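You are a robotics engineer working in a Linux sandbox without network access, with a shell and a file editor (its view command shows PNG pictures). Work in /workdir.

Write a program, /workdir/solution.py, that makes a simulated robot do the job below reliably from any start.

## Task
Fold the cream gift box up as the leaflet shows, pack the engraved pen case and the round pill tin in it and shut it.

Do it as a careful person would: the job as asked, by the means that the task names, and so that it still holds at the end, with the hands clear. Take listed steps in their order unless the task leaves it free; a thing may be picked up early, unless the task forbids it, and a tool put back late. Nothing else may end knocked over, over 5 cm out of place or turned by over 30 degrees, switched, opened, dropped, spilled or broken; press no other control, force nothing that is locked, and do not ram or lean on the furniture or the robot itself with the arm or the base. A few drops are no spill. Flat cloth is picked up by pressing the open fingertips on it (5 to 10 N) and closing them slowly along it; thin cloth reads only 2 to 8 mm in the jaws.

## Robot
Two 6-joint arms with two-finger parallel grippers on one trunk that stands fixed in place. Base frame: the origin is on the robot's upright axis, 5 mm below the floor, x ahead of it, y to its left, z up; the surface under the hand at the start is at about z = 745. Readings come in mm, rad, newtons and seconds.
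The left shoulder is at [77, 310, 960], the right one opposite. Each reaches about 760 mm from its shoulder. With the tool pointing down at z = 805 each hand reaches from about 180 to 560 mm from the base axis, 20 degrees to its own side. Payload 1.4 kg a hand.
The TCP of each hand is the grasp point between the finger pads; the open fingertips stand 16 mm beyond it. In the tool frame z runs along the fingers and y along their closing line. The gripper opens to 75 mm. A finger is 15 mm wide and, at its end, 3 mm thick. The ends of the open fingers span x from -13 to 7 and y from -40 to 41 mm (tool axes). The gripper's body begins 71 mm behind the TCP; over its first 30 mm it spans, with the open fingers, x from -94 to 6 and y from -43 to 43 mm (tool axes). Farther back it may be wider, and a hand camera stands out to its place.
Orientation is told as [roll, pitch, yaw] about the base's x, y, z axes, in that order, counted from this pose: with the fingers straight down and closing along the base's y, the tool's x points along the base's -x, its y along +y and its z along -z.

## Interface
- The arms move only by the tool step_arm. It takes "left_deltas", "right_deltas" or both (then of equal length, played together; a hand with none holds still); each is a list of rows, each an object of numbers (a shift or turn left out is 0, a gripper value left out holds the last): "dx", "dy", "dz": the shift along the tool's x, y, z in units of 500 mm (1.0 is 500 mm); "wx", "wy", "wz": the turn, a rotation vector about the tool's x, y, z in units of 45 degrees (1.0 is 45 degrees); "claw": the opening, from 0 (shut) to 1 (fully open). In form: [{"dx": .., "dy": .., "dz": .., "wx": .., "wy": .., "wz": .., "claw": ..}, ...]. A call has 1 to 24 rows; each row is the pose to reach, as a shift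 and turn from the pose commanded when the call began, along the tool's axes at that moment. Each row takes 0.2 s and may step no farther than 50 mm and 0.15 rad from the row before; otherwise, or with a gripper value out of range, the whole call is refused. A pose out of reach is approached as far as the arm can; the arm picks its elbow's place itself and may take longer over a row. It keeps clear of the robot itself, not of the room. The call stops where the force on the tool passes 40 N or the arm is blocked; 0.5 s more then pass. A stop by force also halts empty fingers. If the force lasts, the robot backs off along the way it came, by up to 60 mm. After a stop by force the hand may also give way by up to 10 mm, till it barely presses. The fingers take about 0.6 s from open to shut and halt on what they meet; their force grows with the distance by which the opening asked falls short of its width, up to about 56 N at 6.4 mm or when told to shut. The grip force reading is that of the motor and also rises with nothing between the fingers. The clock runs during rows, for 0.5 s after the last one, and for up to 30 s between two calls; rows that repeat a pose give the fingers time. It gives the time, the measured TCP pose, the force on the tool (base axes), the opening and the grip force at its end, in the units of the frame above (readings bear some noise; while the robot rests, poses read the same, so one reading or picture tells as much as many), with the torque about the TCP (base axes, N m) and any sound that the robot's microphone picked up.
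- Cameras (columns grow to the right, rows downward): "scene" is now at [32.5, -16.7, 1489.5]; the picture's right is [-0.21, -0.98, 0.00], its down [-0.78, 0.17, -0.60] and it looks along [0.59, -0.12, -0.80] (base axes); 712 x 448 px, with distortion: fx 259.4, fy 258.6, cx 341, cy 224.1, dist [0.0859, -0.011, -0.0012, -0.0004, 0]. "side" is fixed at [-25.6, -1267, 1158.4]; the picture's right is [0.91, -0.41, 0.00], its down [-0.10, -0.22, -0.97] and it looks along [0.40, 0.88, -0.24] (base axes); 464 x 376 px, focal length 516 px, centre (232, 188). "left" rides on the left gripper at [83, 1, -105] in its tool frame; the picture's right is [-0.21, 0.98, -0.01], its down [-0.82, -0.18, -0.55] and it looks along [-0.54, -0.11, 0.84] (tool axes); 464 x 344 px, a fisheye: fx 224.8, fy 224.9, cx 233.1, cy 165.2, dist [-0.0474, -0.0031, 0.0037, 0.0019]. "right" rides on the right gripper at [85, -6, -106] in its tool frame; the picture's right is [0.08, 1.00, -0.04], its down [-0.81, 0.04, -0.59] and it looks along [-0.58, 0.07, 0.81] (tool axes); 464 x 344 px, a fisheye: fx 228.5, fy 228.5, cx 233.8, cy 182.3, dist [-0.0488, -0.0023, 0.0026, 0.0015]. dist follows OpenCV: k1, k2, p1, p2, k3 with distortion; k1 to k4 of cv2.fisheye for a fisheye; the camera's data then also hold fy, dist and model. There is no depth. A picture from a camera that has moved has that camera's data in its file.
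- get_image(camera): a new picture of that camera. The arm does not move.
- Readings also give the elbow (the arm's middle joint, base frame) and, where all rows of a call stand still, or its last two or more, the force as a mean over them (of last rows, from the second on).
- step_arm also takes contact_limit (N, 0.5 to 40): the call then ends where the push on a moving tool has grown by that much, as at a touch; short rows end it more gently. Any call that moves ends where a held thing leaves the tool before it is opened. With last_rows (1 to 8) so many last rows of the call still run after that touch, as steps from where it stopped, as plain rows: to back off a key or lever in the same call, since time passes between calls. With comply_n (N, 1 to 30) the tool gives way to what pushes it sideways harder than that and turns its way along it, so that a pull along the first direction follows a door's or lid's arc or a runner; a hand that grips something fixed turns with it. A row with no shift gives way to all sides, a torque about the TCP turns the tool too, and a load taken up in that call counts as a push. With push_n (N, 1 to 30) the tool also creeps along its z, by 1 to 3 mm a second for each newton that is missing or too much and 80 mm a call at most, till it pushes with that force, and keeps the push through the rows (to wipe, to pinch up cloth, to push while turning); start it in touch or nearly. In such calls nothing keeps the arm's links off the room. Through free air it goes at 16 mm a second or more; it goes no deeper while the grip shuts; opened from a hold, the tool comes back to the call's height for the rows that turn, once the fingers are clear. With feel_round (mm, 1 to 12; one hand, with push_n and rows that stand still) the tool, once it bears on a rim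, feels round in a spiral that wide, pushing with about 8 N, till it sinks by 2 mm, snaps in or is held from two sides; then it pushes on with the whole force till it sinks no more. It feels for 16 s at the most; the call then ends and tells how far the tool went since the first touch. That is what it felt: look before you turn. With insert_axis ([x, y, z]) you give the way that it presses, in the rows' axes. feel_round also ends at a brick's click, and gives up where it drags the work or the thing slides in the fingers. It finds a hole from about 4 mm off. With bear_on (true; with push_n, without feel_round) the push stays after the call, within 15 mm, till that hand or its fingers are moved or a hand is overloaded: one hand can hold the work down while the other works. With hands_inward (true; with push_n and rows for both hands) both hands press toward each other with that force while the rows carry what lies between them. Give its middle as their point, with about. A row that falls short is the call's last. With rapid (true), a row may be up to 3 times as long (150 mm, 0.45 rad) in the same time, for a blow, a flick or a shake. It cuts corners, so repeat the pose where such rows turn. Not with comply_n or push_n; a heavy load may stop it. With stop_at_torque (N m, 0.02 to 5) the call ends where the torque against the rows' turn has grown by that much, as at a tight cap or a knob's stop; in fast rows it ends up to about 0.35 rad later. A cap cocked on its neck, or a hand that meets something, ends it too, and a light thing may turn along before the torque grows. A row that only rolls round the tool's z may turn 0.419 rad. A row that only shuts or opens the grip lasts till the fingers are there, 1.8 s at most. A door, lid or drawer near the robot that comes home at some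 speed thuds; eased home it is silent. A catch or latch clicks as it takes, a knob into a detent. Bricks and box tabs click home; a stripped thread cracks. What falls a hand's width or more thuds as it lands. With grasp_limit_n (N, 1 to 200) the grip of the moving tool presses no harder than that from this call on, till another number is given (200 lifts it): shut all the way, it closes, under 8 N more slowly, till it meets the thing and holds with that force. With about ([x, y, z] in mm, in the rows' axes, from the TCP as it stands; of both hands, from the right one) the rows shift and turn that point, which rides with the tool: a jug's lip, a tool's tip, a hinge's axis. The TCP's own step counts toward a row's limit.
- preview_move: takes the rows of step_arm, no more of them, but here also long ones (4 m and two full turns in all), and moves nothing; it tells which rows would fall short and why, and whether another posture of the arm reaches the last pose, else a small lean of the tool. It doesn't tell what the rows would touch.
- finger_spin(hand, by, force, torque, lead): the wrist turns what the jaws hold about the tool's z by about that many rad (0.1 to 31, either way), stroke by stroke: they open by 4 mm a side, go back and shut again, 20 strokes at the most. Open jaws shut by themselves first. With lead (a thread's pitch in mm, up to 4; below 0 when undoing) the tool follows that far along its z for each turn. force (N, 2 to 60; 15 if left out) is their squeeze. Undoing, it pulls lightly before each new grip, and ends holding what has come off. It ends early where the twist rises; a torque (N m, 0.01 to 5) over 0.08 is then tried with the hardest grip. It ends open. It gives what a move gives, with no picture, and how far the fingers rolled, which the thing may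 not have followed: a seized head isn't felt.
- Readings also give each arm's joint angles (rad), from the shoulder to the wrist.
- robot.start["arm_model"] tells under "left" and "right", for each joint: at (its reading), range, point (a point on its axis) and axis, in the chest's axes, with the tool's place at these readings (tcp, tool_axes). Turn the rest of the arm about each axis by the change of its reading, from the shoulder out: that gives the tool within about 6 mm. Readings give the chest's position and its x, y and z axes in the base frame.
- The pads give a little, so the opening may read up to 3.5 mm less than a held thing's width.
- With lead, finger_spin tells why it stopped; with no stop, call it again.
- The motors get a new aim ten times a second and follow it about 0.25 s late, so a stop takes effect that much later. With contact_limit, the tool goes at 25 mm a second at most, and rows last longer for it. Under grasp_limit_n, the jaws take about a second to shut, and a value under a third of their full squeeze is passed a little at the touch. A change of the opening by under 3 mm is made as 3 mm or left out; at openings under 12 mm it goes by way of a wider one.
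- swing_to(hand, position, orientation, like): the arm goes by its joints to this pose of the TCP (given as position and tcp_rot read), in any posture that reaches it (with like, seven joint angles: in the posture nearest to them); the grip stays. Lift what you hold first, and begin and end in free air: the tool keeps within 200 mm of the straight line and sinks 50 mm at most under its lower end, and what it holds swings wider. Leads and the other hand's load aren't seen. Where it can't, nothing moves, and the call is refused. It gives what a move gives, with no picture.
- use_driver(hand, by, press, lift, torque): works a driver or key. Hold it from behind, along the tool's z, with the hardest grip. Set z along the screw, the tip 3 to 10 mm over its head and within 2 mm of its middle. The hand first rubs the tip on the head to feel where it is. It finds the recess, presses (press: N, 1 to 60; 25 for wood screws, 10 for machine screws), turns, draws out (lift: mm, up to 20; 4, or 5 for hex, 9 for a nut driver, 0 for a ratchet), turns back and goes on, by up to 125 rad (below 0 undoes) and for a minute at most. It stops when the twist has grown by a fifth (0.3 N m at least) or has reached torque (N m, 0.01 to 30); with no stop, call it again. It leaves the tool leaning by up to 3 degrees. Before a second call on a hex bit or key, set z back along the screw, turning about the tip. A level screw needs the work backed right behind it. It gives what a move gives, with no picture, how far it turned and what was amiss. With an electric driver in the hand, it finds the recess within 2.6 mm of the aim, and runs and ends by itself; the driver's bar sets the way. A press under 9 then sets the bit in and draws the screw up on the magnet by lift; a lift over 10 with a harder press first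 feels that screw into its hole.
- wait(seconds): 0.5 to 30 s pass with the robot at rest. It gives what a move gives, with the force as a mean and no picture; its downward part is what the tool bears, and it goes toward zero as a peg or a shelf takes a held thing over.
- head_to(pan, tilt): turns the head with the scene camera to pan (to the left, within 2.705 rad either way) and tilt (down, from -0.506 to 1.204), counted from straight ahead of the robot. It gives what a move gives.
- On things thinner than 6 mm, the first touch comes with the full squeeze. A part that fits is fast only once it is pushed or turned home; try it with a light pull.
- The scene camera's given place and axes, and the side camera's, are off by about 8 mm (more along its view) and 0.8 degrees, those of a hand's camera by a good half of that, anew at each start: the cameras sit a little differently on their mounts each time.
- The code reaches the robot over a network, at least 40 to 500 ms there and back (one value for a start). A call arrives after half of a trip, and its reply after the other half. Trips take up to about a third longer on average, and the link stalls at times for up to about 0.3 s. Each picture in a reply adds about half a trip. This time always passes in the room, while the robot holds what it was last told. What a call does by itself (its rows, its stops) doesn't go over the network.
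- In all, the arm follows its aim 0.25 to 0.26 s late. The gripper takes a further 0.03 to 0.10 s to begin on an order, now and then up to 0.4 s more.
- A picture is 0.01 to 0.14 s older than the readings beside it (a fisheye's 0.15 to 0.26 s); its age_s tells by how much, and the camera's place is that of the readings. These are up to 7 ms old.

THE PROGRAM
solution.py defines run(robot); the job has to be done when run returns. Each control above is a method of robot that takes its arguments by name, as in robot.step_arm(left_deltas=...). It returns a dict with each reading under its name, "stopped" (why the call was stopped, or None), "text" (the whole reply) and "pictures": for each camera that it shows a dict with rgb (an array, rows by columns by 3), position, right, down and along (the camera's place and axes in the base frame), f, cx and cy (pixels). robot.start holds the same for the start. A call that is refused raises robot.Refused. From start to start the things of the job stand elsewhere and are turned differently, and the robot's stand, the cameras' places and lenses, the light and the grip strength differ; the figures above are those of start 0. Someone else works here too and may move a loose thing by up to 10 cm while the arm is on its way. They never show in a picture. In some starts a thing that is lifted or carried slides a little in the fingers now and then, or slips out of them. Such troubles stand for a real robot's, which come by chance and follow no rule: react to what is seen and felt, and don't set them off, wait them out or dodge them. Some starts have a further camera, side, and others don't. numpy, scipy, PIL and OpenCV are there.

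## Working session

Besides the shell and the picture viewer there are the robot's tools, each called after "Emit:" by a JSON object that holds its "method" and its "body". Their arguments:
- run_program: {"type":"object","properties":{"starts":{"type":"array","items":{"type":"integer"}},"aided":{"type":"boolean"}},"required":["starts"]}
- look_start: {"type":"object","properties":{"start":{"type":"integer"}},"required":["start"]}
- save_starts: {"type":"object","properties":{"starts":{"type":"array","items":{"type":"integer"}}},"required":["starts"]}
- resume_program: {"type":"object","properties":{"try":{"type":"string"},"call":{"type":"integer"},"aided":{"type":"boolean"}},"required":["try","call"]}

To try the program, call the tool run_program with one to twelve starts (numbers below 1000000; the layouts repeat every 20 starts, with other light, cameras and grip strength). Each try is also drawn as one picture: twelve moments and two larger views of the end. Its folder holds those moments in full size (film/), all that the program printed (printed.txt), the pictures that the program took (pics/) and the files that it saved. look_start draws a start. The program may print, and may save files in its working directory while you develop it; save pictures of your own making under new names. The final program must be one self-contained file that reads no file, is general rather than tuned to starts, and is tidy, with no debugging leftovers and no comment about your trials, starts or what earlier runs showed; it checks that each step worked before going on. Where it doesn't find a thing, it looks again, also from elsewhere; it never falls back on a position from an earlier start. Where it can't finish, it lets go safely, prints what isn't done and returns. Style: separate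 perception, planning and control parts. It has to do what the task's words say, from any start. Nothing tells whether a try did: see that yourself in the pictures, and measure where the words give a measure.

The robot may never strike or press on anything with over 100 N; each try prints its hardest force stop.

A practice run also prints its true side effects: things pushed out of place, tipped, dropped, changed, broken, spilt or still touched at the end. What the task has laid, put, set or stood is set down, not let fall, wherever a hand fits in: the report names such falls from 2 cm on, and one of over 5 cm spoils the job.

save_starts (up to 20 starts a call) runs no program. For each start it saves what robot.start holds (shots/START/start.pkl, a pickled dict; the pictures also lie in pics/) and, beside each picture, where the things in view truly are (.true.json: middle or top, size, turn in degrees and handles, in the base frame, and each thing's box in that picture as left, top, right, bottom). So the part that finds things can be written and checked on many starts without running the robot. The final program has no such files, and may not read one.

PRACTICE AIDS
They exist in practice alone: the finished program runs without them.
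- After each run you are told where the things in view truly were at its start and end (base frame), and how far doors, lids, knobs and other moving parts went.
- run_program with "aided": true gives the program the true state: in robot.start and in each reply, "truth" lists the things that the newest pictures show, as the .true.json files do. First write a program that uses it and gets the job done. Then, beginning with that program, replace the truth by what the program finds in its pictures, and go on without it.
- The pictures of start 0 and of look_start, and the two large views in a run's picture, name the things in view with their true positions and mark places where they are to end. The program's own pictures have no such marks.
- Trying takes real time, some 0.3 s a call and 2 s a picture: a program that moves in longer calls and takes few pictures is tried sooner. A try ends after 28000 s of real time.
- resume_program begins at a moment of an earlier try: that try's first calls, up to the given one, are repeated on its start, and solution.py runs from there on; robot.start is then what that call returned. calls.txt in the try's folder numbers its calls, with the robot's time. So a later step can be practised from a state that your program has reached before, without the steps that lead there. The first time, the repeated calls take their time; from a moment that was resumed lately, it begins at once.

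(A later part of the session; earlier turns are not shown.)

```bash
cd /workdir; cat dev/e20.py dev/box1.py dev/lab.py dev/off.py dev/dry.py dev/fake.py dev/out
```

```text
def scoops(box, name, lifted, shapes, depth, pushes=None):
    axes = flat_axes(box, name)
    for s in pinches(name, edge_grips(box, name, depth, (0, 30, -30)), [lifted] + shapes, depth, pushes):
        grip = s.aims[1]; up = lifted.frame(name)[1][:, 2]
        along = (grip.tip - lifted.frame(name)[0]) @ axes[:, 1]
        edge = box.point(name, [box.panels[name].length, along, 0]); edge[2] = box.origin[2] + 2.5 + 7 * abs(grip.rot[2, 0])
        low = [grip.but(tip=edge + axes[:, 0] * out + up * 14) for out in (12, -10)]
        mid = box.toward(lifted, 0.5)
        s.scoop = [low[0], low[0].but(push=-1.5 * EZ), low[1].but(push=-1.5 * EZ),
                   grip.but(tip=bearing(mid, name, along, -lifted.frame(name)[1][:, 0], depth) + up * 14), grip.moved(up * 12.4)]
        s.keys = [(low[0].moved(40 * EZ), box), (low[1], box)] + s.keys[1:]; s.grip = grip
        s.aims = [a for a, _ in s.keys]
        yield s
def scoop(w):
    for a in w.scoop: A.move({w.hand: a}, step=7)
    A.move({w.hand: w.grip.but(gap=8)}, step=5)
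    w.aims[1] = w.grip.but(gap=0); Hn.pinch(w)
def arrange(make, two=False):
    b = Hn.box
    poses = [b.placed([x, y, Z], d(w)) for x, y, w in product((335, 350, 365, 380, 410), (50, 100, 140), (8, 0, -8, -16, -24))]
    for c in [b] + sorted(poses, key=lambda c: np.linalg.norm(c.origin - b.origin) + 200 * abs(c.yaw - b.yaw)):
        if c is not b and min(c.distance(n, t[:, :3]).min() - t[0, 3] for n in c.panels for t in P.things.values() or [np.zeros((1, 4))]) < 5: continue
        m = (P.pair(*make(c)) or [0])[-1] if two else max([s.margin for s in P.ranked(make(c))] + [0])
        if m > (3 if c is b else 10): break
    if c is not b:
        s = P.ranked(carries(b, c))[0]; desc(s); print('to', c.origin, np.degrees(c.yaw))
        Hn.go(s.hand, s.aims[0]); Hn.pinch(s, ()); Hn.box = c; Hn.park(); look()
def carries(box, goal):
    for name in ('side+', 'side-'):
        yield from pinches(name, edge_grips(box, name, 22, (0, 35, -35)), [box.toward(goal, k) for k in (0, 0.5, 1)], 22)
def ear_pinches(box, name, most):
    panel = box.panels[name]
    up = panel.axes[0, 1] * np.sign(panel.hinge[0])
    top = (panel.outline[:, 1] * up).max()
    grips = [((panel.length - 9, up * (top - 22)), (-np.sin(slant), -up * np.cos(slant)), abs(slant - 0.3) * 10) for slant in (0, 0.15, 0.3, 0.5)]
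    shapes = [box] + [box.folded({panel.parent: 87, name: angle}) for angle in (50, 105, most, 92)]
    return pinches(name, grips, shapes, 22)
def presses(box):
    for hand, sign in product(HANDS, (1, -1)):
        down = Aim(box.point('inner', [-CARD / 2, 0, 1]), box.rot @ pointing(-EZ, sign * EX), 70, box.rot @ [0, -3, -30])
        yield Stroke(hand, [(Aim(down.tip + 40 * EZ, down.rot, 70), box), (down, box)], ('front', 'top', 'inner', 'front ear+', 'front ear-'))
def do_wall(name, spots, most, b=None):
    b = b or Hn.box; c = course(b, name, [{name: 75}, {name: 130}, {name: most}])
    do(Hn.push, hooks(c, name, (0, 20, -20)), lifted(holds([b, c[-1]], spots, 22)))
_show = show
def show(t='', hs=()):
    if t not in ('turn', 'pinch') or max(x['now'] for x in robot.T.values() if 'now' in x) > 120: _show(t, hs)
def desc(*ss): print(' plan', *[(s.hand[0], round(s.margin), s.why) for s in ss])
def closers(box):
    axes = flat_axes(box, 'lid'); L = box.panels['lid'].length
    for hand, sign, cant in product(HANDS, (1, -1), (0, 15, -15)):
        def key(shape, r, lean=None, press=0.0, shove=0.0, off=0.0, gap=0.0, sign=sign, cant=cant):
            tip = shape.point('lid', [r, 0, -CARD / 2 - 1 - off])
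            if lean is None:
                heel = (shape.point('back', [box.size[2] - 10, 0, -CARD / 2]) - tip) @ axes
                lean, gap = min(np.degrees(np.arctan2(-heel[2], heel[0])), 45), np.linalg.norm(heel)
            rot = axes @ tilt(EY, lean) @ tilt(EX, cant) @ pointing(-EZ, sign * EX)
            return Aim(tip + rot[:, 1] * sign * gap / 2, rot, gap, press * shape.frame('lid')[1][:, 2] - shove * axes[:, 0])
        up = box.folded({'back': 80, 'lid': 8}); S = lambda a: box.folded({'back': 90, 'lid': a, 'wing+': 90, 'wing-': 90})
        keys = [(key(box, L + 35, 70, off=10), box), (key(box, L - 25, 70, off=6), box), (key(up, L - 25, 50), up), (key(up, 55), up), (key(S(66), 55, None, 3, 7), S(66)), (key(S(90), 55, None, 8, 5), S(90))]
        yield Stroke(hand, keys, ('lid', 'back', 'flap', 'back ear+', 'back ear-'), abs(cant) / 3, key=key, up=up, S=S)
def tuckers(box):
    axes = flat_axes(box, 'front')
    for hand, spin, cant, lean in product(HANDS, (0, 180, 90, -90), (0, 15, -15, 30, -30), (60, 50)):
        rot = axes @ tilt(EY, lean) @ tilt(EX, cant) @ tilt(EZ, spin) @ pointing(-EZ, EX)
        def key(shape, name, r, force=0.0, off=0.0, rot=rot):
            return Aim(shape.point(name, [r, 0, -CARD / 2]) + axes[:, 0] * off, rot, 0, -force * axes[:, 0])
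        S = lambda a, f: box.folded({'back': 90, 'lid': a, 'flap': f, 'wing+': 90, 'wing-': 90})
        keys = [(key(box, 'front', 25, 0, 30), box), (key(box, 'front', 25), S(62, 65)), (key(S(62, 105), 'flap', 20, 6), S(62, 105)), (key(S(79, 105), 'flap', 20, 6), S(79, 105))]
        yield Stroke(hand, keys, ('lid', 'flap', 'front', 'top', 'inner', 'front ear+', 'front ear-'), abs(cant) / 5 + (60 - lean) / 3 + (spin % 180) / 30, key=key)

def lifted(strokes, box):
    for s in strokes:
        flat = box.folded({'back': 0, 'lid': 0}); o, R = flat.frame('lid'); spot = (s.aims[1].tip - o) @ R
        s.way = [Aim(box.toward(flat, k).point('lid', spot), s.aims[1].rot) for k in (0, 0.33, 0.66)]
        s.aims[0] = s.way[0].moved(35 * EZ); s.keys[0] = (s.aims[0], box); yield s
def begin(self, work, hold):
    self.hold = hold; self.go(hold.hand, hold.aims[0])
    self.arms.move({hold.hand: hold.way + [hold.aims[1].but(push=-EZ), hold.aims[1]]}, step=10); show('held'); self.box = hold.keys[1][1]
    self.go(work.hand, work.aims[0])
def end(self, work, hold):
    self.box = self.box.folded({'base': -self.box.angles['back']}); self.park(work.hand)
    self.arms.move({hold.hand: [hold.aims[1].but(push=-EZ)] + hold.way[::-1] + [hold.aims[0]]}, step=15)
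    self.hold = None; self.box = self.box.folded({'base': 0}); self.park(hold.hand)
Hands.begin, Hands.end = begin, end
class Thing:
    def __init__(self, centre, yaw, size):
        self.centre, self.yaw, self.size = np.array(centre, float), yaw, np.array(size, float)
        self.rot = turn(EZ, yaw); reach = self.rot[:, 0] * (size[0] - size[1]) / 2
        self.balls = beads(self.centre - reach, self.centre + reach, 7, size[1] / 2 + 2)
def things():
    for k, n, size in (('case', 'engraved pen case', (140, 34, 20)), ('tin', 'round pill tin', (54, 54, 19))):
        P.things[k] = Thing(robot.T[n]['centre'], d(robot.T[n]['yaw']), size).balls; TH[k] = Thing(robot.T[n]['centre'], d(robot.T[n]['yaw']), size)
TH = {}
def packs(box, name, v):
    t = TH[name]
    for hand, spin, flip, lean in product(HANDS, (0, 180) if name == 'case' else range(0, 360, 30), (0, 180), (0, 15, -15, 30, -30)):
        local = tilt(EY, lean) @ TOOL_DOWN
        a = Aim([*t.centre[:2], Z + 4], t.rot @ tilt(EZ, spin) @ local, min(t.size[1] + 30, 75)); b = Aim(box.point('base', [0, v, 6]), box.rot @ tilt(EZ, flip) @ local, t.size[1] + 10)
        yield Stroke(hand, [(x, box) for x in (a.moved(70 * EZ), a, a.moved(150 * EZ), b.moved(150 * EZ), b)], ('base', name), abs(lean) / 5)
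def pack(name, v):
    s = P.ranked(packs(Hn.box, name, v))[0]; desc(s); h = s.hand; a = s.aims
    Hn.go(h, a[0]); A.move({h: a[1]}, step=10); A.move({h: a[1].but(gap=0)}, rest=4, grasp_limit_n=25); show('grip', [h])
    A.move({h: [x.but(gap=0) for x in a[2:4]]}, step=20); show('over', [h]); A.move({h: a[4].but(gap=0)}, step=10, rest=2); show('down', [h])
    A.move({h: [a[4]] * 3 + [a[3]]}, step=12, grasp_limit_n=200); Hn.park(); look(); things()
def shut():
    arrange(closers)
    b = Hn.box; c = P.ranked(closers(b))[0]; t = P.ranked(tuckers(b))[0]; desc(c, t); h, g = c.hand, t.hand; L = b.panels['lid'].length
    def mv(tag, x, y, **k): A.move({h: x, g: y}, step=8, **k); show(tag, [h, g] if isinstance(tag, tuple) else [])
    Hn.go(g, t.aims[0]); Hn.go(h, c.aims[0]); stop = lambda f: t.key(b, 'front', 30, f)
    mv('touch', c.aims[1], stop(0))
    mv('up', [c.key(b.toward(c.up, k), L - 25, 70 - 20 * k, 1) for k in np.linspace(0, 1, 5)], stop(1))
    mv('down', c.key(c.up, 55, None, 2), stop(2))
    mv('over', [c.key(c.S(a), 55, None, 3.5, 0.5) for a in (10, 25, 40, 55, 66)], [stop(f) for f in (3.5, 3.5, 3, 2.5, 1.5)])
    F = lambda a, f: c.S(a).folded({'flap': f}); f0 = b.angles['flap']
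    mv('leave', c.key(c.S(68), 55, None, 3.6, -1.2), [t.key(b, 'front', 30, 0, 35), t.key(F(68, f0), 'flap', 23, 0, 35)])
    push = {h: A.aim[h].push, g: np.zeros(3)}
    def insist(tag, x, y):
        for k in push: push[k] = np.clip(push[k] + 0.7 * A.spring(k) @ (A.aim[k].tip - A.at(k).tip), -10, 10)
        mv(tag, x.but(push=x.push + push[h]), y.but(push=y.push + push[g]))
    for a, f, k, off in ((69, f0, 0, 15), (70, f0, 0, 2), (70, 78, 1, 0), (70, 95, 2.5, 0), (70, 108, 3.5, 0), (72, 110, 3.5, 0), (75, 110, 3.5, 0), (78, 109, 3.5, 0), (80, 106, 3.5, 0), (80, 104, 3.5, 0)):
        insist((a, f), c.key(c.S(a), 55, None, k / 3, k), t.key(F(a, f), 'flap', 22, k, off))
    mv('off', c.key(c.S(82), 55, None, 6, 0), t.key(F(80, 100), 'flap', 20, 0, 25))
    robot.get_image(camera='scene'); robot.get_image(camera=g)
    mv('on', c.key(c.S(90), 55, None, 8, 0), A.aim[g].moved(40 * EZ))
    top = A.aim[g].but(tip=c.S(90).point('lid', [L - 15, 0, -CARD / 2]))
    mv('top', A.aim[h], [top.moved(40 * EZ), top])
    for f in (4, 8): mv(f, A.aim[h], top.but(push=-f * EZ))
    mv('free', [c.key(c.S(90), 55), c.key(c.S(90), 50).moved(40 * EZ)], [top, top.moved(50 * EZ)]); A.read(robot.wait(seconds=5)); show('wait'); A.read(robot.wait(seconds=30)); show('wait')
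    Hn.box = c.S(90); Hn.park(); look()
def run(rob):
    setup(rob, 2, (196, 163, 47), 738.6); things()
    if RESUME_N == 340:
        A.move({'left': [A.at('left').but(gap=30)] * 3}); A.move({'right': A.aim['right'].but(push=0 * EZ)}); Hn.recover(); Hn.park(); look()
    b = Hn.box
    if b.angles['back'] < 3:
        for n in ('wing+', 'wing-', 'flap'):
            if Hn.box.angles[n] < 10: arrange(lambda b: rolls(b, n, 34)); do_roll(n, 34, 10)
        b = Hn.box; up = b.folded({'back': 38 - b.angles['flap']}); c = [b.folded({'back': a}) for a in (45, 86, 45, 20)]
        do(scoop, scoops(b, 'flap', up, c, 22, [0 * EZ] + [f * s.frame('lid')[1][:, 0] for f, s in zip((1, 2, 0, 0), c)]), holds([b, c[1]], [(0, v, (v + 50) / 20) for v in (-50, -20, 10)], 18))
    for n, most in (('wing+', 158), ('wing-', 152), ('flap', 112)):
        def both(b):
            b = b.folded({'base': -b.angles['back'], 'lid': 0}); c = course(b, n, [{n: 75}, {n: 130}, {n: most}])
            return list(hooks(c, n, (0, 20, -20))), list(lifted(holds([b, c[-1]], [(u, v, 0) for u in (0, 30, -30) for v in (-170, -205)], 22), b.folded({'base': 0})))
        if Hn.box.angles[n] < 50: arrange(both, True); do(Hn.push, *both(Hn.box))
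        if DRY: Hn.box = Hn.box.folded({'base': 0, 'back': 20, n: 95})
    for n, v in (('case', -40), ('tin', 25)):
        if np.linalg.norm(TH[n].centre - Hn.box.origin) > 80: pack(n, v)
    P.things.clear(); shut()
d = np.radians
import os; DRY = os.getcwd() == '/tmp/dry'
def setup(rob, s, dims, z):
    global A, P, Hn, robot, DIMS, Z
    robot = Rec(rob); A = Arms(robot); P = Planner(A); Hn = Hands(A, P); DIMS, Z = dims, z
    for h in HANDS: A.model[h].set(CAL[s, h]); A.aim[h] = A.at(h)
    robot.state = lambda: (dict(A.sent), {h: vars(A.aim[h]) for h in HANDS}, dict(A.drive))
    if 'RESUME' in globals():
        robot.f.seek(0); robot.f.truncate(); robot.note('start', {}, dict(robot.start, truth=RESUME_T))
        A.sent, aims, A.drive = pickle.loads(RESUME); A.aim = {h: Aim(**aims[h]) for h in HANDS}
    Hn.box = truebox()
def truebox():
    if DRY and Hn.box is not None: return Hn.box
    T = robot.T; b = T['']; y = d(b['yaw'] + 180); n = b['n']
    Pv = np.array([T[k]['pivot'] for k in ('flap', 'lid', 'back', 'front', 'top', 'inner') if k in T and T[k]['n'] == n] + [b['centre']])[:, :2]
    o = np.array(b['centre'][:2])
    if len(Pv) > 2:
        v = np.linalg.svd(Pv - Pv.mean(0))[2][0]; v *= np.sign(v @ [-np.sin(y), np.cos(y)]); y = np.arctan2(-v[0], v[1])
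    return Box(DIMS, (*o, Z), y, {k: t['now'] for k, t in T.items() if 'now' in t})
def look():
    robot.get_image(camera='scene'); Hn.box = truebox(); show('look'); return Hn.box
def felt(h):
    J = levers(h, A.q[h], TIP); w = 1 / (A.FRICTION * A.STIFFNESS)
    return np.linalg.lstsq(J * w[:, None], (A.strain(h) - A.drive[h] * A.FRICTION + A.DROOP) * A.STIFFNESS * w, rcond=None)[0]
def dbg(): return robot.brief()
def show(t='', hs=()):
    R = Hn.box.rot.T; snd = [l for l in A.reply['text'].split('\n') if 'sound' in l or 'click' in l or 'heard' in l]
    print(t, f'#{robot.n}', robot.brief(), *[f"| {h[0]} e{R@(A.at(h).tip - A.aim[h].tip)} f{R@felt(h)} g{A.reply[h+'_finger_gap']}/{A.reply[h+'_grip_force']:.0f}" for h in hs], *snd)
def st(h, s): return (A.reply[h + '_finger_gap'], round(A.reply[h + '_grip_force']), *robot.brief().split())
def desc(*ss):
    for s in ss: print('  plan', s.hand, 'margin', round(s.margin), s.why, 'cost', round(s.cost), 'tip', (Hn.box.rot.T @ (s.aims[1].tip - Hn.box.origin)).round(), 'z', Hn.box.rot.T @ s.aims[1].rot[:, 2], 'x', Hn.box.rot.T @ s.aims[1].rot[:, 0])
def do_roll(name, top, need):
    for k in range(3):
        if Hn.box.angles[name] < need: try_roll(name, top)
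    assert Hn.box.angles[name] >= need
def why(ss):
    ok = sorted([s for s in ss if P.rate(s, -150)], key=lambda s: -s.margin)
    for s in ok[:3]: print('why', s.hand, round(s.margin), s.why, 'reach', [round(P.reach(s.hand, a)[2]) for a in s.aims], 'room', [(round(P.room(arm_balls(s.hand, P.reach(s.hand, a)[0], a.gap), b, s.touch)), P.why) for a, b in s.keys], (100 * min((P.reach(s.hand, a) for a in s.aims), key=lambda r: r[2])[1]).astype(int))
def do(op, works, hs):
    works, hs = list(works), list(hs)
    if not P.pair(works, hs): why(works); why(hs)
    w, h, m = P.pair(works, hs); desc(w, h)
    Hn.begin(w, h); op(w); Hn.box = w.keys[-1][1] if DRY else truebox(); Hn.end(w, h); look()
def do_wall(name, spots):
    b = Hn.box; c = course(b, name, [{name: 75}, {name: 144}])
    do(Hn.push, hooks(c, name, (20, -20, 50, -50)), holds([b, c[-1]], spots, 22)); assert Hn.box.angles[name] > 60
def try_roll(name, top):
    b = Hn.box; s = P.ranked(rolls(b, name, top))[0]; desc(s)
    try: Hn.roll(s, b.panels[name].length)
    except Stopped as e: print(robot.n, str(e)[:30], *Hn.o); Hn.recover()
    Hn.box = s.keys[-1][1] if DRY else truebox(); Hn.park(); look()
import pickle, time
np.set_printoptions(precision=1, suppress=True, linewidth=200)
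SHORT = {'lid flap':'flap','right front ear':'front ear-','left front ear':'front ear+','right back ear':'back ear-','left back ear':'back ear+','left lid wing':'wing+','right lid wing':'wing-','lid':'lid','inner wall':'inner','wall top':'top','front wall':'front','back wall':'back','left side':'side+','right side':'side-'}
class Rec:
    def __init__(s, robot):
        s.r = robot; s.start = robot.start; s.Refused = robot.Refused; s.n = globals().get('RESUME_N', 0); s.T = {}; s.f = open('log.pkl', 'wb'); s.state = lambda: None
        s.note('start', {}, robot.start)
    def note(s, name, kw, r):
        for t in r.get('truth') or []:
            k = t['name'].replace('cream gift box', '').strip(); s.T[SHORT.get(k, k)] = dict(t, n=s.n)
        pickle.dump((s.n, name, kw, r, s.state()), s.f); s.f.flush()
    def __getattr__(s, name):
        def f(**kw):
            r = getattr(s.r, name)(**kw); s.n += 1; s.note(name, kw, r); return r
        return f
    seen = {}
    def brief(s, pose=True):
        cur = {k.replace('ront ear', 'e').replace('ack ear', 'e'): round(t['now']) for k, t in s.T.items() if 'now' in t}; b = s.T.get('')
        if b: cur['box'] = tuple(round(x) for x in (*b['centre'], (b['yaw'] + 360) % 360 - 180, b['tilt']))
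        ch = {k: v for k, v in cur.items() if np.abs(np.subtract(v, s.seen.get(k, 0))).max() > 1}; s.seen.update(ch)
        return ' '.join(f'{k}={v}'.replace(' ', '') for k, v in ch.items())
import builtins
def print(*a):
    with open('out.txt', 'a') as f: builtins.print(*a, file=f)
import pickle,glob,json,os,sys
for f in ('kin','cam','shape','see'): exec(open(f'/workdir/dev/{f}.py').read())
np.set_printoptions(precision=1,suppress=True,linewidth=200)
def load(run):
    d=sorted(glob.glob(f'/workdir/runs/{run}*'))[0]; out=[]
    with open(d+'/log.pkl','rb') as f:
        while True:
            try: out.append(pickle.load(f))
            except EOFError: break
    k=len(open(d+'/calls.txt').readlines())-out[-1][0]
    return [(e[0]+(k if k>3 else 0),*e[1:]) for e in out]
def truth0(s):
    T={}
    for c in ['scene','left','right','side']:
        for t in json.load(open(f'/workdir/shots/{s}/pics/000_{c}.true.json'))['things']: T[t['name'].replace('cream gift box','').strip()]=t
    return T
def boxpose(T):
    P=np.array([T[k][f] for k in ('lid flap','lid','back wall','front wall','wall top','inner wall') if k in T for f in ('centre','pivot')]+[T['']['centre']])
    v=np.linalg.svd(P-P.mean(0))[2][0]; y=np.radians(T['']['yaw']+180)
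    if v@[-np.sin(y),np.cos(y),0]<0: v=-v
    return np.array([*T['']['centre'][:2],(sum(T['']['foot_top_z'])+T['']['centre'][2])/3-1.6]),np.arctan2(-v[0],v[1])
def ortho(c,o,yaw,ur,vr,sc,z=3.2):
    U,V=np.meshgrid(np.arange(ur[1],ur[0],-1/sc),np.arange(vr[1],vr[0],-1/sc),indexing='ij')
    P=np.stack([U,V,U*0+z],-1)@turn(EZ,yaw).T+o
    px=c.project(P).astype(np.float32)
    return cv2.remap(c.rgb[...,::-1].copy(),px[...,0],px[...,1],cv2.INTER_CUBIC)
exec(open('/workdir/dev/cal_data.py').read())
def truecams(run,s):
    out=[]
    for n,name,kw,r,st in load(run):
        if 'left_position' in r: last=r
        if name=='get_image':
            h=kw['camera']; c=Camera(r['pictures'][h]); c.n=n; c.hand=h
            if h in HANDS and (s,h) in CAL:
                M=ArmModel(h);M.set(CAL[s,h]); q=np.delete(last[h+'_joint angles'],2)
                p,R=M.pose(q,np.tanh((inverse(h,*st[0][h])[0]-q)/.004)); pn,Rn=forward(h,q)
                c.pos=p+R@(Rn.T@(c.pos-pn)+M.camera_shift); c.rot=R@M.camera_tilt@Rn.T@c.rot
            out.append(c)
    return out
"""Kinematic stand-in for the robot: catches crashes and unreachable rows."""
import sys,os,runpy
exec(open('/workdir/dev/off.py').read())
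class Dry:
    class Refused(Exception): pass
    def __init__(s,n):
        s.start=pickle.load(open(f'/workdir/shots/{n}/start.pkl','rb')); s.start['truth']=list(truth0(n).values())
        s.cmd={h:(np.array(s.start[h+'_position']),from_rpy(s.start[h+'_tcp_rot'])) for h in HANDS}; s.gap={h:75 for h in HANDS}; s.n=0; s.t=0
    def reply(s):
        r=dict(s.start,pictures={},time=s.t); s.n+=1
        for h in HANDS:
            r[h+'_position']=list(s.cmd[h][0]); r[h+'_tcp_rot']=list(to_rpy(s.cmd[h][1])); r[h+'_joint angles']=list(np.insert(inverse(h,*s.cmd[h])[0],2,0)); r[h+'_finger_gap']=s.gap[h]
        return r
    def step_arm(s,**kw):
        for h in HANDS:
            rows=kw.get(h+'_deltas')
            if not rows: continue
            assert 1<=len(rows)<=24; p0,R0=s.cmd[h]; bad=None; n=len(rows)
            for w in rows:
                p=p0+R0@[w.get(k,0)*500 for k in('dx','dy','dz')]; R=R0@from_rotvec(np.array([w.get(k,0) for k in('wx','wy','wz')])*np.pi/4)
                assert np.linalg.norm(p-s.cmd[h][0])<=50 and np.linalg.norm(rotvec(R.T@s.cmd[h][1]))<=.15
                if 'claw' in w: assert 0<=w['claw']<=1; s.gap[h]=75*w['claw']
                s.cmd[h]=(p,R); q,m=inverse(h,p,R)
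                if m<3 or (q<JOINT_RANGE[:,0]).any() or (q>JOINT_RANGE[:,1]).any(): bad=(np.round(q,2).tolist(),round(m))
            if bad: print('UNREACHABLE call',s.n+1,h,bad)
        s.t+=n*.2+.7
        return s.reply()
    def swing_to(s,hand,position,orientation): s.cmd[hand]=(np.array(position),from_rpy(orientation)); return s.reply()
    def get_image(s,camera): s.n+=1; return dict(stopped=None,truth=s.start['truth'],pictures={camera:s.start['pictures'][camera]})
    def wait(s,seconds): return s.reply()
    def head_to(s,pan,tilt): return s.reply()
os.makedirs('/tmp/dry',exist_ok=True); os.chdir('/tmp/dry')
if os.path.exists('out.txt'): os.remove('out.txt')
r=Dry(int(sys.argv[1])); G=runpy.run_path(sys.argv[2] if len(sys.argv)>2 else '/workdir/solution.py')
if 'RESUME' in G: r.cmd=pickle.loads(G['RESUME'])[0]; r.start['truth']=G['RESUME_T']; r.start=r.reply()|{'pictures':r.start['pictures']}
G['run'](r); print('dry ok',r.n,'calls',round(r.t),'s')
import runpy,sys,pickle,time
G=runpy.run_path('/workdir/solution.py'); globals().update({k:v for k,v in G.items() if k!='print'})
class R: start=pickle.load(open('/workdir/shots/2/start.pkl','rb'))
A=Arms(R); P=Planner(A)
for r in $(bash /workdir/dev/last ${1:-1}); do echo "== $(basename $r)"; sed -E 's/ +/ /g; s/\.0?([], ])/\1/g; s/\[ /[/g' $r/out.txt; done
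```

```bash
cd /workdir; cat dev/see.py
```

```text
def sample(image, pixels):
    at = np.asarray(pixels, np.float32).reshape(len(pixels), -1, 2)
    values = cv2.remap(image, at, None, cv2.INTER_LINEAR)
    return values.reshape(pixels.shape[:-1] + image.shape[2:])


def grid(*axes):
    return np.stack(np.meshgrid(*axes, indexing="ij"), -1).astype(float)


def split(values):
    """The level that best parts some values into two groups."""
    values = np.sort(values)
    low = np.arange(1, len(values))
    sums = np.cumsum(values - values.mean())[:-1]
    return values[np.argmax(sums ** 2 / (low * (len(values) - low)))]


class Picture(Camera):
    """A picture whose pixels are sorted into the pale card and the warmer, darker table top."""

    def __init__(self, pic, height):
        super().__init__(pic)
        self.rgb = self.rgb.astype(np.float32)
        self.smooth = cv2.GaussianBlur(self.rgb, (0, 0), 0.8)
        work = grid(np.arange(230, 560, 8), np.arange(-450, 450, 8), [height]).reshape(-1, 3)
        colours = sample(self.smooth, self.project(work))
        colours = np.vstack([colours[colours.sum(1) > 45], [[90, 50, 40], [200, 200, 180]]])
        redness = colours[:, 0] / (colours.sum(1) + 20)
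        warm = redness > split(redness)
        self.table, rest = np.median(colours[warm], 0), colours[~warm]
        self.card = np.median(rest[rest.sum(1) > 0.7 * np.percentile(rest.sum(1), 92)], 0)
        weights = np.array([-self.table[1:].sum() / self.table[0], 1, 1])
        weights = (weights / max(self.card @ weights, 20)).astype(np.float32)
        self.pale = self.rgb @ weights
        self.light = self.rgb.sum(-1) / np.float32(self.card.sum())
        lit = self.smooth.sum(-1) / np.float32(self.card.sum())
        self.vote = np.clip((self.smooth @ weights / np.maximum(lit, 0.1) - 0.55) * 4, -1, np.clip(lit * 6 - 1.5, 0, 1))


class Rim:
    """Points spread along the edges of all panels."""

    def __init__(self, box, spacing=6.0):
        self.blend, self.outward, cuts = {}, {}, []
        flat = box.folded(dict.fromkeys(box.angles, 0.0))
        for name, panel in box.panels.items():
            corners, rows, outward = np.eye(len(panel.outline)), [], []
            for i, edge in enumerate(np.roll(panel.outline, -1, 0) - panel.outline):
                count = int(np.linalg.norm(edge) / spacing)
                for share in (np.arange(count) + 0.5) / max(count, 1):
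                    row = corners[i] * (1 - share) + corners[(i + 1) % len(corners)] * share
                    x, y = row @ panel.outline
                    if not (name == "inner" and x > panel.length - 1 and TABS[0] < abs(y) / box.size[0] < TABS[1]):
                        rows.append(row)
                        outward.append(unit([edge[1], -edge[0], 0]))
            self.blend[name], self.outward[name] = np.array(rows), np.array(outward)
        points, outward, _ = self.on(flat)
        self.cut = np.min([flat.distance(name, points + outward) for name in box.panels], 0) > 0.5 - CARD / 2

    def points(self, box):
        return np.vstack([blend @ box.corners(name) for name, blend in self.blend.items()])

    def on(self, box):
        axes = {name: box.frame(name)[1] for name in self.blend}
        return (self.points(box), np.vstack([out @ axes[name].T for name, out in self.outward.items()]),
                np.vstack([np.tile(axes[name][:, 2], (len(out), 1)) for name, out in self.outward.items()]))

    def seen(self, box, camera):
        """Which points lie on the box's outline, and which on a cut edge in front of other card."""
        points, outward, normal = self.on(box)
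        distance = np.linalg.norm(points - camera.pos, axis=1)[:, None]
        view = (points - camera.pos) / distance
        face, edge = (view * normal).sum(1)[:, None], (view * outward).sum(1)[:, None]
        across = (outward * face - normal * edge) * np.sign(face) / np.maximum(np.hypot(face, edge), 1e-6)
        shift = normal * np.sign(face) * np.where(edge < 0, CARD / 2, -CARD / 2)
        reach = across * 3 * distance / camera.focal[0]
        probes = [points + shift + across * 0.6, points + shift + reach, points - reach, points + outward * 0.3]
        close, outer, inner, own = box.hit(camera.pos, np.array(probes))
        outline = np.isinf(close) & np.isinf(outer) & np.isfinite(inner)
        ridge = self.cut & (edge[:, 0] < -0.4) & (own > 0.999) & np.isfinite(outer) & np.isfinite(inner)
        shift *= np.where(self.cut[:, None] & (edge < 0), CUT_SHOWS, 1.0) * outline[:, None]
        return outline, ridge, shift, np.cross(normal, outward), across


CUT_SHOWS = 0.5


class Edges:
    """Where a picture shows the box's edges, looked for within some pixels of where they are expected."""

    def __init__(self, rim, box, picture, reach):
        outline, ridge, shift, along, across = rim.seen(box, picture)
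        points = rim.points(box) + shift
        pixels = picture.project(points)
        tangent = picture.project(points + along) - pixels
        normal = tangent[:, ::-1] * [1, -1] / np.maximum(np.linalg.norm(tangent, axis=1), 1e-9)[:, None]
        normal *= np.sign(((picture.project(points + across) - pixels) * normal).sum(1))[:, None]
        steps = np.arange(-reach - 3, reach + 3.1, 0.5)
        probes = (pixels[:, None, None] + normal[:, None, None] * steps[:, None, None]
                  + tangent[:, None, None] * np.linspace(-2.5, 2.5, 3)[:, None])
        pale, light, vote = (sample(image, probes).mean(2) for image in (picture.pale, picture.light, picture.vote))
        drop = pale[:, 4:-8] - pale[:, 8:-4]
        dip = ((light[:, 2:-10] + light[:, 10:-2]) / 2 - light[:, 6:-6]) / np.maximum(light.mean(1)[:, None], 0.1)
        on_table = (vote[:, 1:-11] > -0.2) & (vote[:, 12:] < -0.3)
        on_card = np.minimum(light[:, 2:-10], light[:, 10:-2]) > 1.04 * light[:, 6:-6]
        strength = np.where(outline[:, None], drop, dip)
        rated = strength * np.where(outline[:, None], on_table, on_card & ridge[:, None])
        best, rows = np.clip(rated.argmax(1), 1, rated.shape[1] - 2), np.arange(len(points))
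        before, peak, after = (strength[rows, best + k] for k in (-1, 0, 1))
        offset = steps[6 + best] + 0.25 * np.clip((after - before) / np.maximum(2 * peak - before - after, 1e-6), -2, 2)
        framed = (probes.min((1, 2)) > 0).all(1) & (probes.max((1, 2)) < np.array(picture.pale.shape[::-1]) - 1).all(1)
        self.found = (rated[rows, best] > 0.1) & framed
        self.share = (self.found & outline).sum() / max((framed & outline).sum(), 1)
        self.pixels, self.normal = (pixels + normal * offset[:, None])[self.found], normal[self.found]
        self.shift, self.outline, self.picture = shift[self.found], outline[self.found], picture

    def misses(self, points, bloom):
        pixels = self.picture.project(points[self.found] + self.shift)
        return ((pixels - self.pixels) * self.normal).sum(1) + bloom * self.outline


def fit(misses, start, noise, rounds=4):
    """Robust least squares for unknowns that are scaled to be about 0 plus or minus 1."""
    x, unit_steps = np.array(start, float), np.eye(len(start))
    for _ in range(rounds):
        now = misses(x) / noise
        slopes = np.column_stack([(misses(x + step * 1e-3) / noise - now) / 1e-3 for step in unit_steps])
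        change = np.zeros(len(x))
        for _ in range(6):
            weighted = slopes.T / (1 + 3 * (now + slopes @ change) ** 2)
            change = -np.linalg.solve(weighted @ slopes + unit_steps, weighted @ now + x)
        x += change
    return x


class TopView:
    """A picture redrawn on the table's plane, as seen from above."""

    STEP, CORNER, SHAPE = 2.0, np.array([100.0, -760.0]), (400, 760)

    def __init__(self, picture, height):
        self.picture, self.height = picture, height
        self.points = grid(*(c + self.STEP * np.arange(n) for c, n in zip(self.CORNER, self.SHAPE)), [height])[:, :, 0]
        pixels = picture.project(self.points)
        self.rgb, self.vote = sample(picture.smooth, pixels), sample(picture.vote, pixels)

    def cells(self, points):
        eye = self.picture.pos
        ground = eye + (points - eye) * ((self.height - eye[2]) / (points[:, 2] - eye[2]))[:, None]
        return ((ground[:, :2] - self.CORNER) / self.STEP)[:, ::-1]

    def drawn(self, solids):
        """What some convex solids, each given by its corners, cover."""
        mask = np.zeros(self.SHAPE, np.uint8)
        for corners in solids:
            cv2.fillConvexPoly(mask, cv2.convexHull(np.round(self.cells(corners) * 16).astype(np.int32)), 1, shift=4)
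        return mask

    def hull(self, mask):
        cells = cv2.convexHull(np.argwhere(mask).astype(np.int32))
        return cv2.approxPolyDP(cells, 1.5, True)[:, 0] * self.STEP + self.CORNER

    def search(self, votes, solids, ring, coarse=1):
        """The shift at which some solids cover the most votes, with the fewest in a ring round them."""
        mask = self.drawn(solids)
        pattern = 2.0 * mask - cv2.dilate(mask, disc(ring / self.STEP))
        x, y, w, h = cv2.boundingRect((pattern != 0).astype(np.uint8))
        if min(w, h) < 4:
            return -np.inf, np.zeros(3)
        pattern = pattern[y:y + h:coarse, x:x + w:coarse].astype(np.float32)
        scores = cv2.matchTemplate(np.pad(votes, 30)[::coarse, ::coarse].astype(np.float32), pattern, cv2.TM_CCORR)
        cell = np.array(np.unravel_index(scores.argmax(), scores.shape)) * coarse - 30 - (y, x)
        return scores.max() / np.abs(pattern).sum(), np.r_[cell * self.STEP, 0]


def disc(radius):
    return cv2.getStructuringElement(cv2.MORPH_ELLIPSE, (2 * int(radius) + 1,) * 2)


def largest(mask, radius):
    """The largest patch of a mask, without its parts that are thinner than a disc."""
    count, labels, stats, _ = cv2.connectedComponentsWithStats(cv2.morphologyEx(mask.astype(np.uint8), cv2.MORPH_OPEN, disc(radius)))
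    return labels == (1 + stats[1:, cv2.CC_STAT_AREA].argmax() if count > 1 else -1)


def search_box(view, box, turns):
    """The best place for a box of a known shape, and how well it fits there (1 at most)."""
    tries = [box.placed(box.origin, box.yaw + np.radians(angle)) for angle in turns]
    (score, shift), box = max(((view.search(view.vote, b.slabs(), 20, 2), b) for b in tries), key=lambda t: t[0][0])
    return box.placed(box.origin + shift, box.yaw), score


def search_folds(view, table, rim, box, loose):
    """Tries each crease at all its angles; loose tells by how many degrees each may be off."""
    picture, expected = view.picture, box.angles
    votes = view.vote * table.bare
    closed = cv2.morphologyEx(picture.light, cv2.MORPH_CLOSE, disc(2))
    lines = cv2.GaussianBlur(np.minimum(1 - picture.light / np.maximum(closed, 0.1), 0.3), (0, 0), 0.8)

    def score(shape):
        ridge = rim.seen(shape, picture)[1]
        dark = sample(lines, picture.project(rim.points(shape)))[ridge] - 0.06
        doubt = sum(min(((shape.angles[name] - expected[name]) / loose[name]) ** 2, 6) for name in loose)
        return votes[view.drawn(shape.slabs()) > 0].sum() + 60 * dark.sum() - 12 * doubt

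    for name in sorted(loose, key=loose.get, reverse=True):
        angles = np.r_[box.angles[name], np.arange(0, 115, 4 if loose[name] > 5 else 8)]
        box = max((box.folded({name: angle}) for angle in angles), key=score)
    return box


def fit_box(picture, rim, box, loose, bloom):
    """Brings the box's edges onto the picture's. Also tells what share of its outline was found."""
    spread = np.r_[15, 15, 0.08, list(loose.values())]

    def shape(x):
        x = x * spread
        angles = {name: max(box.angles[name] + change, -3) for name, change in zip(loose, x[3:])}
        return box.placed(box.origin + [x[0], x[1], 0], box.yaw + x[2]).folded(angles)

    x = np.zeros(len(spread))
    for reach in (4, 3, 2, 1.5):
        edges = Edges(rim, shape(x), picture, reach)
        x = fit(lambda x: edges.misses(rim.points(shape(x)), bloom), x, reach / 2, 2)
    return shape(x), edges.share


class Table:
    """The table top's outline, the part of the picture that shows it, and the leaflet that stands on it."""

    def __init__(self, view, box):
        blank = cv2.dilate(view.drawn(box.slabs()), disc(5)) > 0
        top = largest(((view.vote < 0) | blank) & (view.rgb.sum(-1) > 0.3 * view.picture.table.sum()), 14)
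        self.outline = view.hull(top & ~blank)
        within = beyond(view.points[..., :2], self.outline) < -6
        board = largest(within & (view.vote > 0.3) & ~blank, 12)
        self.bare = within & (cv2.dilate(board.astype(np.uint8), disc(8)) == 0)
        self.leaflet = self.stand(view, board) if board.sum() * view.STEP ** 2 > 9000 else None

    @staticmethod
    def stand(view, board):
        """A plate that rises from the leaflet's lower edge."""
        hull = view.hull(board)
        sides = np.roll(hull, -1, 0) - hull
        along = unit([*sides[sides[:, 1].argmin()], 0])
        back = np.cross(EZ, along)
        points = view.points[board]
        foot = points[points @ back < (points @ back).min() + 30]
        ends = (foot @ along).min() - 10, (foot @ along).max() + 10
        up = unit(EZ + 0.3 * back)
        origin = back * ((points @ back).min() - 4) + EZ * view.height
        return origin, np.column_stack([along, up, np.cross(along, up)]), np.array([[ends[0], -20], [ends[1], -20], [ends[1], 330], [ends[0], 330]])


def search_thing(view, where, thing):
    """The best place for a thing among what differs from the ground round it, and how well it fits there."""
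    ground = cv2.medianBlur(np.clip(view.rgb, 0, 255).astype(np.uint8), 81).astype(np.float32) + 1
    shade = np.clip((view.rgb * ground).sum(-1) / (ground ** 2).sum(-1), 0.55, 1.15)[..., None]
    odd = np.linalg.norm(view.rgb - shade * ground, axis=-1) / np.linalg.norm(shade * ground, axis=-1)
    golden = (view.rgb[..., 1] > 1.15 * ground[..., 1]) & (view.rgb[..., 2] / view.picture.card[2] < 0.9 * view.rgb[..., 1] / view.picture.card[1])
    votes = np.where(where, np.clip(odd / 0.09 - 1.6, -1, 1), -0.3)
    votes = np.where((golden == thing.round) & (votes > 0), votes * (-0.3 if thing.round else 0.6), votes)
    tries = [thing.placed(thing.centre, yaw) for yaw in np.arange(0, np.pi, np.pi if thing.round else np.pi / 60)]
    (score, shift), thing = max(((view.search(votes, [t.corners()], 10), t) for t in tries), key=lambda t: t[0][0])
    thing = thing.placed(thing.centre + shift, thing.yaw)
    score, shift = view.search(votes, [thing.corners()], 10)
    return thing.placed(thing.centre + shift, thing.yaw), score
```

```bash
cd /workdir; cat dev/fit0.py dev/cal0.py dev/e3.py dev/mont.py dev/last; ls runs | tr '\n' ' '; cat dev/cal_data.py | cut -c1-1500
```

```text
exec(open('/workdir/dev/off.py').read())
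from scipy.optimize import least_squares
from scipy.ndimage import map_coordinates
def half(W,D,H):
    a,b=W/2,D/2; L=-(b+H); F=L-(D-10); I=b+2*H+6; E=b-3+.313*W; w=a-4.3; wo=w+H-8.5
    ch=[[(0,I),(.17*W,I)],[(.2*W,I+3.5),(.35*W,I+3.5)],[(.39*W,I),(a-5,I),(a-1.5,E+6)],[(a+4,E),(a+H-11.5,E),(a+H-1.5,E-20),(a+H-1.5,b+3)],[(a+H,b-6),(a+H,-b+6)],[(a+H-1.5,-b-3),(a+H-1.5,L+19),(a+H-11.5,L-2),(a+H-22,L-2)],
       [(w+19,L-15),(wo,L-47),(wo,F+23),(w+2,F+8)],[(a-10,F-2),(a-21.5,F-H+9),(0,F-H+9)]]
    return [[c[i],c[i+1]] for c in ch for i in range(len(c)-1)]
def samples(W,D,H,ds=5):
    global ID
    P=[];N=[];ID=[]
    for e,(p,q) in enumerate(half(W,D,H)):
        p,q=np.array(p),np.array(q); l=np.linalg.norm(q-p); t=(q-p)/l; n=np.array([-t[1],t[0]])
        for k in np.arange(ds/2,l,ds):
            for m in ([1,1],[-1,1]): P.append((p+t*k)*m);N.append(n*m);ID.append(e)
    return np.array(P),np.array(N)
def match(c,o,yaw,P,N,rng):
    R=turn(EZ,yaw); P3=np.c_[P,np.full(len(P),3.2)]@R.T+o; N3=np.c_[N,np.zeros(len(N))]@R.T
    facing=((c.pos-P3)*N3).sum(1)>0; P3[facing,2]-=FACE
    T3=np.cross(EZ,N3); a=c.project(P3); t=c.project(P3+T3)-a; n=np.c_[-t[:,1],t[:,0]]; n/=np.linalg.norm(n,axis=1)[:,None]+1e-9
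    n*=np.sign(((c.project(P3+N3)-a)*n).sum(1))[:,None]
    s=np.arange(-rng-2,rng+2.01,.5); X=a[:,None]+n[:,None]*s[None,:,None]
    I=np.stack([map_coordinates(c.rgb[...,k].astype(float),[X[...,1],X[...,0]],order=1) for k in range(3)],-1)
    G=I[...,1]; g=G[:,2:-6]-G[:,6:-2]; out=I[:,8:]; 
    g2=g*(out[...,0]>1.25*out[...,1])*(out[...,0]>35)
    k=np.clip(g2.argmax(1),1,g.shape[1]-2); i=np.arange(len(k)); y0,y1,y2=g[i,k-1],g[i,k],g[i,k+1]
    off=s[4:-4][k]+.5*np.clip(.5*(y0-y2)/(y0-2*y1+y2-1e-9),-1,1); ok=g2[i,k]>25
    global LAST; LAST=(ok,off/np.maximum(((c.project(P3+N3)-a)*n).sum(1),1e-3),facing,np.linalg.norm(P3-c.pos,axis=1))
    return P3[ok],(a+n*off[:,None])[ok],n[ok]
FACE=3.2
def fitcam(c,o,yaw,dims):
    p0,R0=c.pos.copy(),c.rot.copy(); x=np.zeros(6); P,N=samples(*dims)
    def setx(x): c.pos=p0+x[:3]; c.rot=from_rotvec(x[3:]/200)@R0
    for rng in (18,8,4,3):
        P3,m,n=match(c,o,yaw,P,N,rng)
        def f(x): setx(x); return np.r_[((c.project(P3)-m)*n).sum(1),x/30]
        r=least_squares(f,x,loss='cauchy',f_scale=rng/6); x=r.x; setx(x)
    J=r.jac; return x,len(P3),np.median(abs(r.fun[:-6])) if len(P3) else 9,np.linalg.inv(J.T@J)
exec(open('/workdir/dev/off.py').read())
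from scipy.optimize import least_squares
out=pickle.load(open('/tmp/views.pkl','rb')); res={}
for k,V in out.items():
    if len(V)<20: continue
    M=ArmModel(k[1])
    def errs(x,V):
        M.set(x); E=[]
        for v in V:
            p,R=M.pose(v['q'],np.tanh((v['qc']-v['q'])/.004)); pn,Rn=forward(k[1],v['q'])
            cp=p+R@(Rn.T@(v['p0']-pn)+M.camera_shift); cR=R@M.camera_tilt@Rn.T@v['R0']
            E.append(np.r_[cp-v['p'],200*rotvec(cR@v['R'].T)])
        return E
    def fit(V):
        Ws=[np.linalg.cholesky(np.linalg.inv(v['C']+np.eye(6)*.1)) for v in V]
        return least_squares(lambda x:np.r_[np.concatenate([W.T@e for W,e in zip(Ws,errs(x,V))]),x],np.zeros(27),loss='soft_l1')
    r=fit(V); res[k]=np.round(r.x,3).tolist(); print(k,round(r.cost),r.x)
    M.set(r.x); P=np.array([M.pose(v['q'])[0] for v in V])
    for sub in (V[:8],V[8:16],V[16:]):
        M.set(fit(sub).x); E=np.array([M.pose(v['q'])[0] for v in V])-P; print('   subset',E.mean(0),E.std(0))
open('/workdir/dev/cal_data.py','w').write('CAL = '+repr(res)+'\n')
def run(robot):
    robot = Rec(robot); A = Arms(robot); B = TB(robot); W, D, H = B.W, B.D, B.H
    rng = np.random.default_rng(1)
    park = {'left': (np.array([280., 480, 950]), TOOL_DOWN), 'right': (np.array([280., -480, 950]), TOOL_DOWN)}
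    A.go(**park, step=45)
    robot.get_image(camera='scene'); robot.get_image(camera='side')
    for h, sg in (('left', 1), ('right', -1)):
        n = 0
        while n < 26:
            p = B.p(rng.uniform(-130, 130), rng.uniform(-150, 180) if sg > 0 else rng.uniform(-320, 60), rng.uniform(45, 130))
            R = turn(EZ, -sg * rng.uniform(0.2, 1.2)) @ turn(EY, -rng.uniform(-0.2, .7)) @ turn(EX, rng.uniform(-.5, .5)) @ turn(EZ, rng.uniform(-1.8, 1.8)) @ TOOL_DOWN
            P = tip(p, R); q, m = inverse(h, *P)
            if m < 15 or (q < JOINT_RANGE[:, 0] + .1).any() or (q > JOINT_RANGE[:, 1] - .1).any() or (P[0] - R @ [44, 0, 166])[0] < 200: continue
            n += 1
            A.go(**{h: via(h, A.cmd[h], P)}, claw={h: [1, 0, 0.4][n % 3]}, step=40, hold=2)
            robot.get_image(camera=h)
        A.go(**{h: via(h, A.cmd[h], park[h])}, step=45)
import sys,cv2,numpy as np,glob
# mont.py run cols scale names...
run,cols,sc=sys.argv[1],int(sys.argv[2]),float(sys.argv[3])
d=sorted(glob.glob(f'/workdir/runs/{run}*'))[0]
fs=[]
for n in sys.argv[4:]:
    if ':' in n:
        pat,a,b=n.split(':'); fs+=sorted(glob.glob(f'{d}/pics/*{pat}*.png'))[int(a) if a else None:int(b) if b else None]
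    else: fs+=sorted(glob.glob(f'{d}/pics/{n}*.png'))
ims=[]
for f in fs:
    im=cv2.imread(f)
    if 'left' in f or 'right' in f: im=im[::-1,::-1]
    if 'scene' in f: im=cv2.resize(im[100:358,170:518],(464,344),interpolation=cv2.INTER_CUBIC)
    if 'side' in f: im=cv2.resize(im[100:300,60:330],(464,344),interpolation=cv2.INTER_CUBIC)
    im=cv2.resize(im,None,fx=sc,fy=sc,interpolation=cv2.INTER_CUBIC)
    cv2.putText(im,f.split('/')[-1][:-4],(3,14),0,0.5,(0,255,255),1);ims.append(im)
while len(ims)%cols: ims.append(ims[0]*0)
cv2.imwrite('/tmp/a.png',np.vstack([np.hstack(ims[i:i+cols]) for i in range(0,len(ims),cols)]))
#!/bin/bash
ls -d /workdir/runs/* | sort -V | tail -${1:-1}
003_start0 004_start0 005_start2 006_start2 007_start15 007_start2 008_start15 008_start2 009_start2 010_start2 011_start2 012_start2 013_start2 014_start2 015_start2 016_start2 017_start2 018_start2 019_start2 020_start2 021_start2 022_start2 023_start2 024_start2 025_start2 026_start2 027_start2 028_start2 029_start2 030_start2 031_start2 032_start2 033_start2 034_start2 035_start2 036_start2 037_start2 038_start2 039_start2 040_start2 041_start2 042_start2 043_start2 044_start2 045_start2 046_start2 047_start2 048_start2 049_start2 050_start2 051_start2 052_start2 053_start2 054_start2 055_start2 056_start2 057_start2 CAL = {(2, 'left'): [-0.191, 0.221, 0.136, -0.134, -0.147, -0.008, 0.259, -0.036, 0.411, 0.193, -0.824, -0.128, -0.065, -1.146, 0.582, -0.277, -0.1, 0.03, 0.063, 0.367, 0.256, 0.458, 0.41, 1.294, 0.272, -1.029, -0.134], (2, 'right'): [-0.271, -0.134, 0.2, 0.471, -0.55, -0.034, 1.074, 0.308, -0.109, 0.052, -0.483, 0.307, 0.093, -1.021, 1.232, -0.169, 0.36, 0.183, -0.012, 0.615, 0.089, 2.119, -0.711, -1.657, -0.219, -0.352, 0.19], (15, 'left'): [0.042, -0.174, 0.266, -0.03, 0.625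, 0.811, 0.399, -0.226, -0.107, 0.174, -0.643, -0.158, 0.339, -1.205, 0.812, -0.455, 0.315, -0.043, -0.044, 0.207, -0.062, -0.979, 0.243, -0.22, -0.562, 0.495, -0.224], (15, 'right'): [-0.566, 0.003, 0.105, 1.365, -0.758, 1.289, 2.217, 0.133, -0.398, -0.308, -0.327, 0.631, -0.057, -0.015, 1.584, -0.519, 0.479, 0.24, 0.011, 0.749, -0.089, 0.79, 0.551, -2.004, -0.177, -0.878, -0.033]}
```

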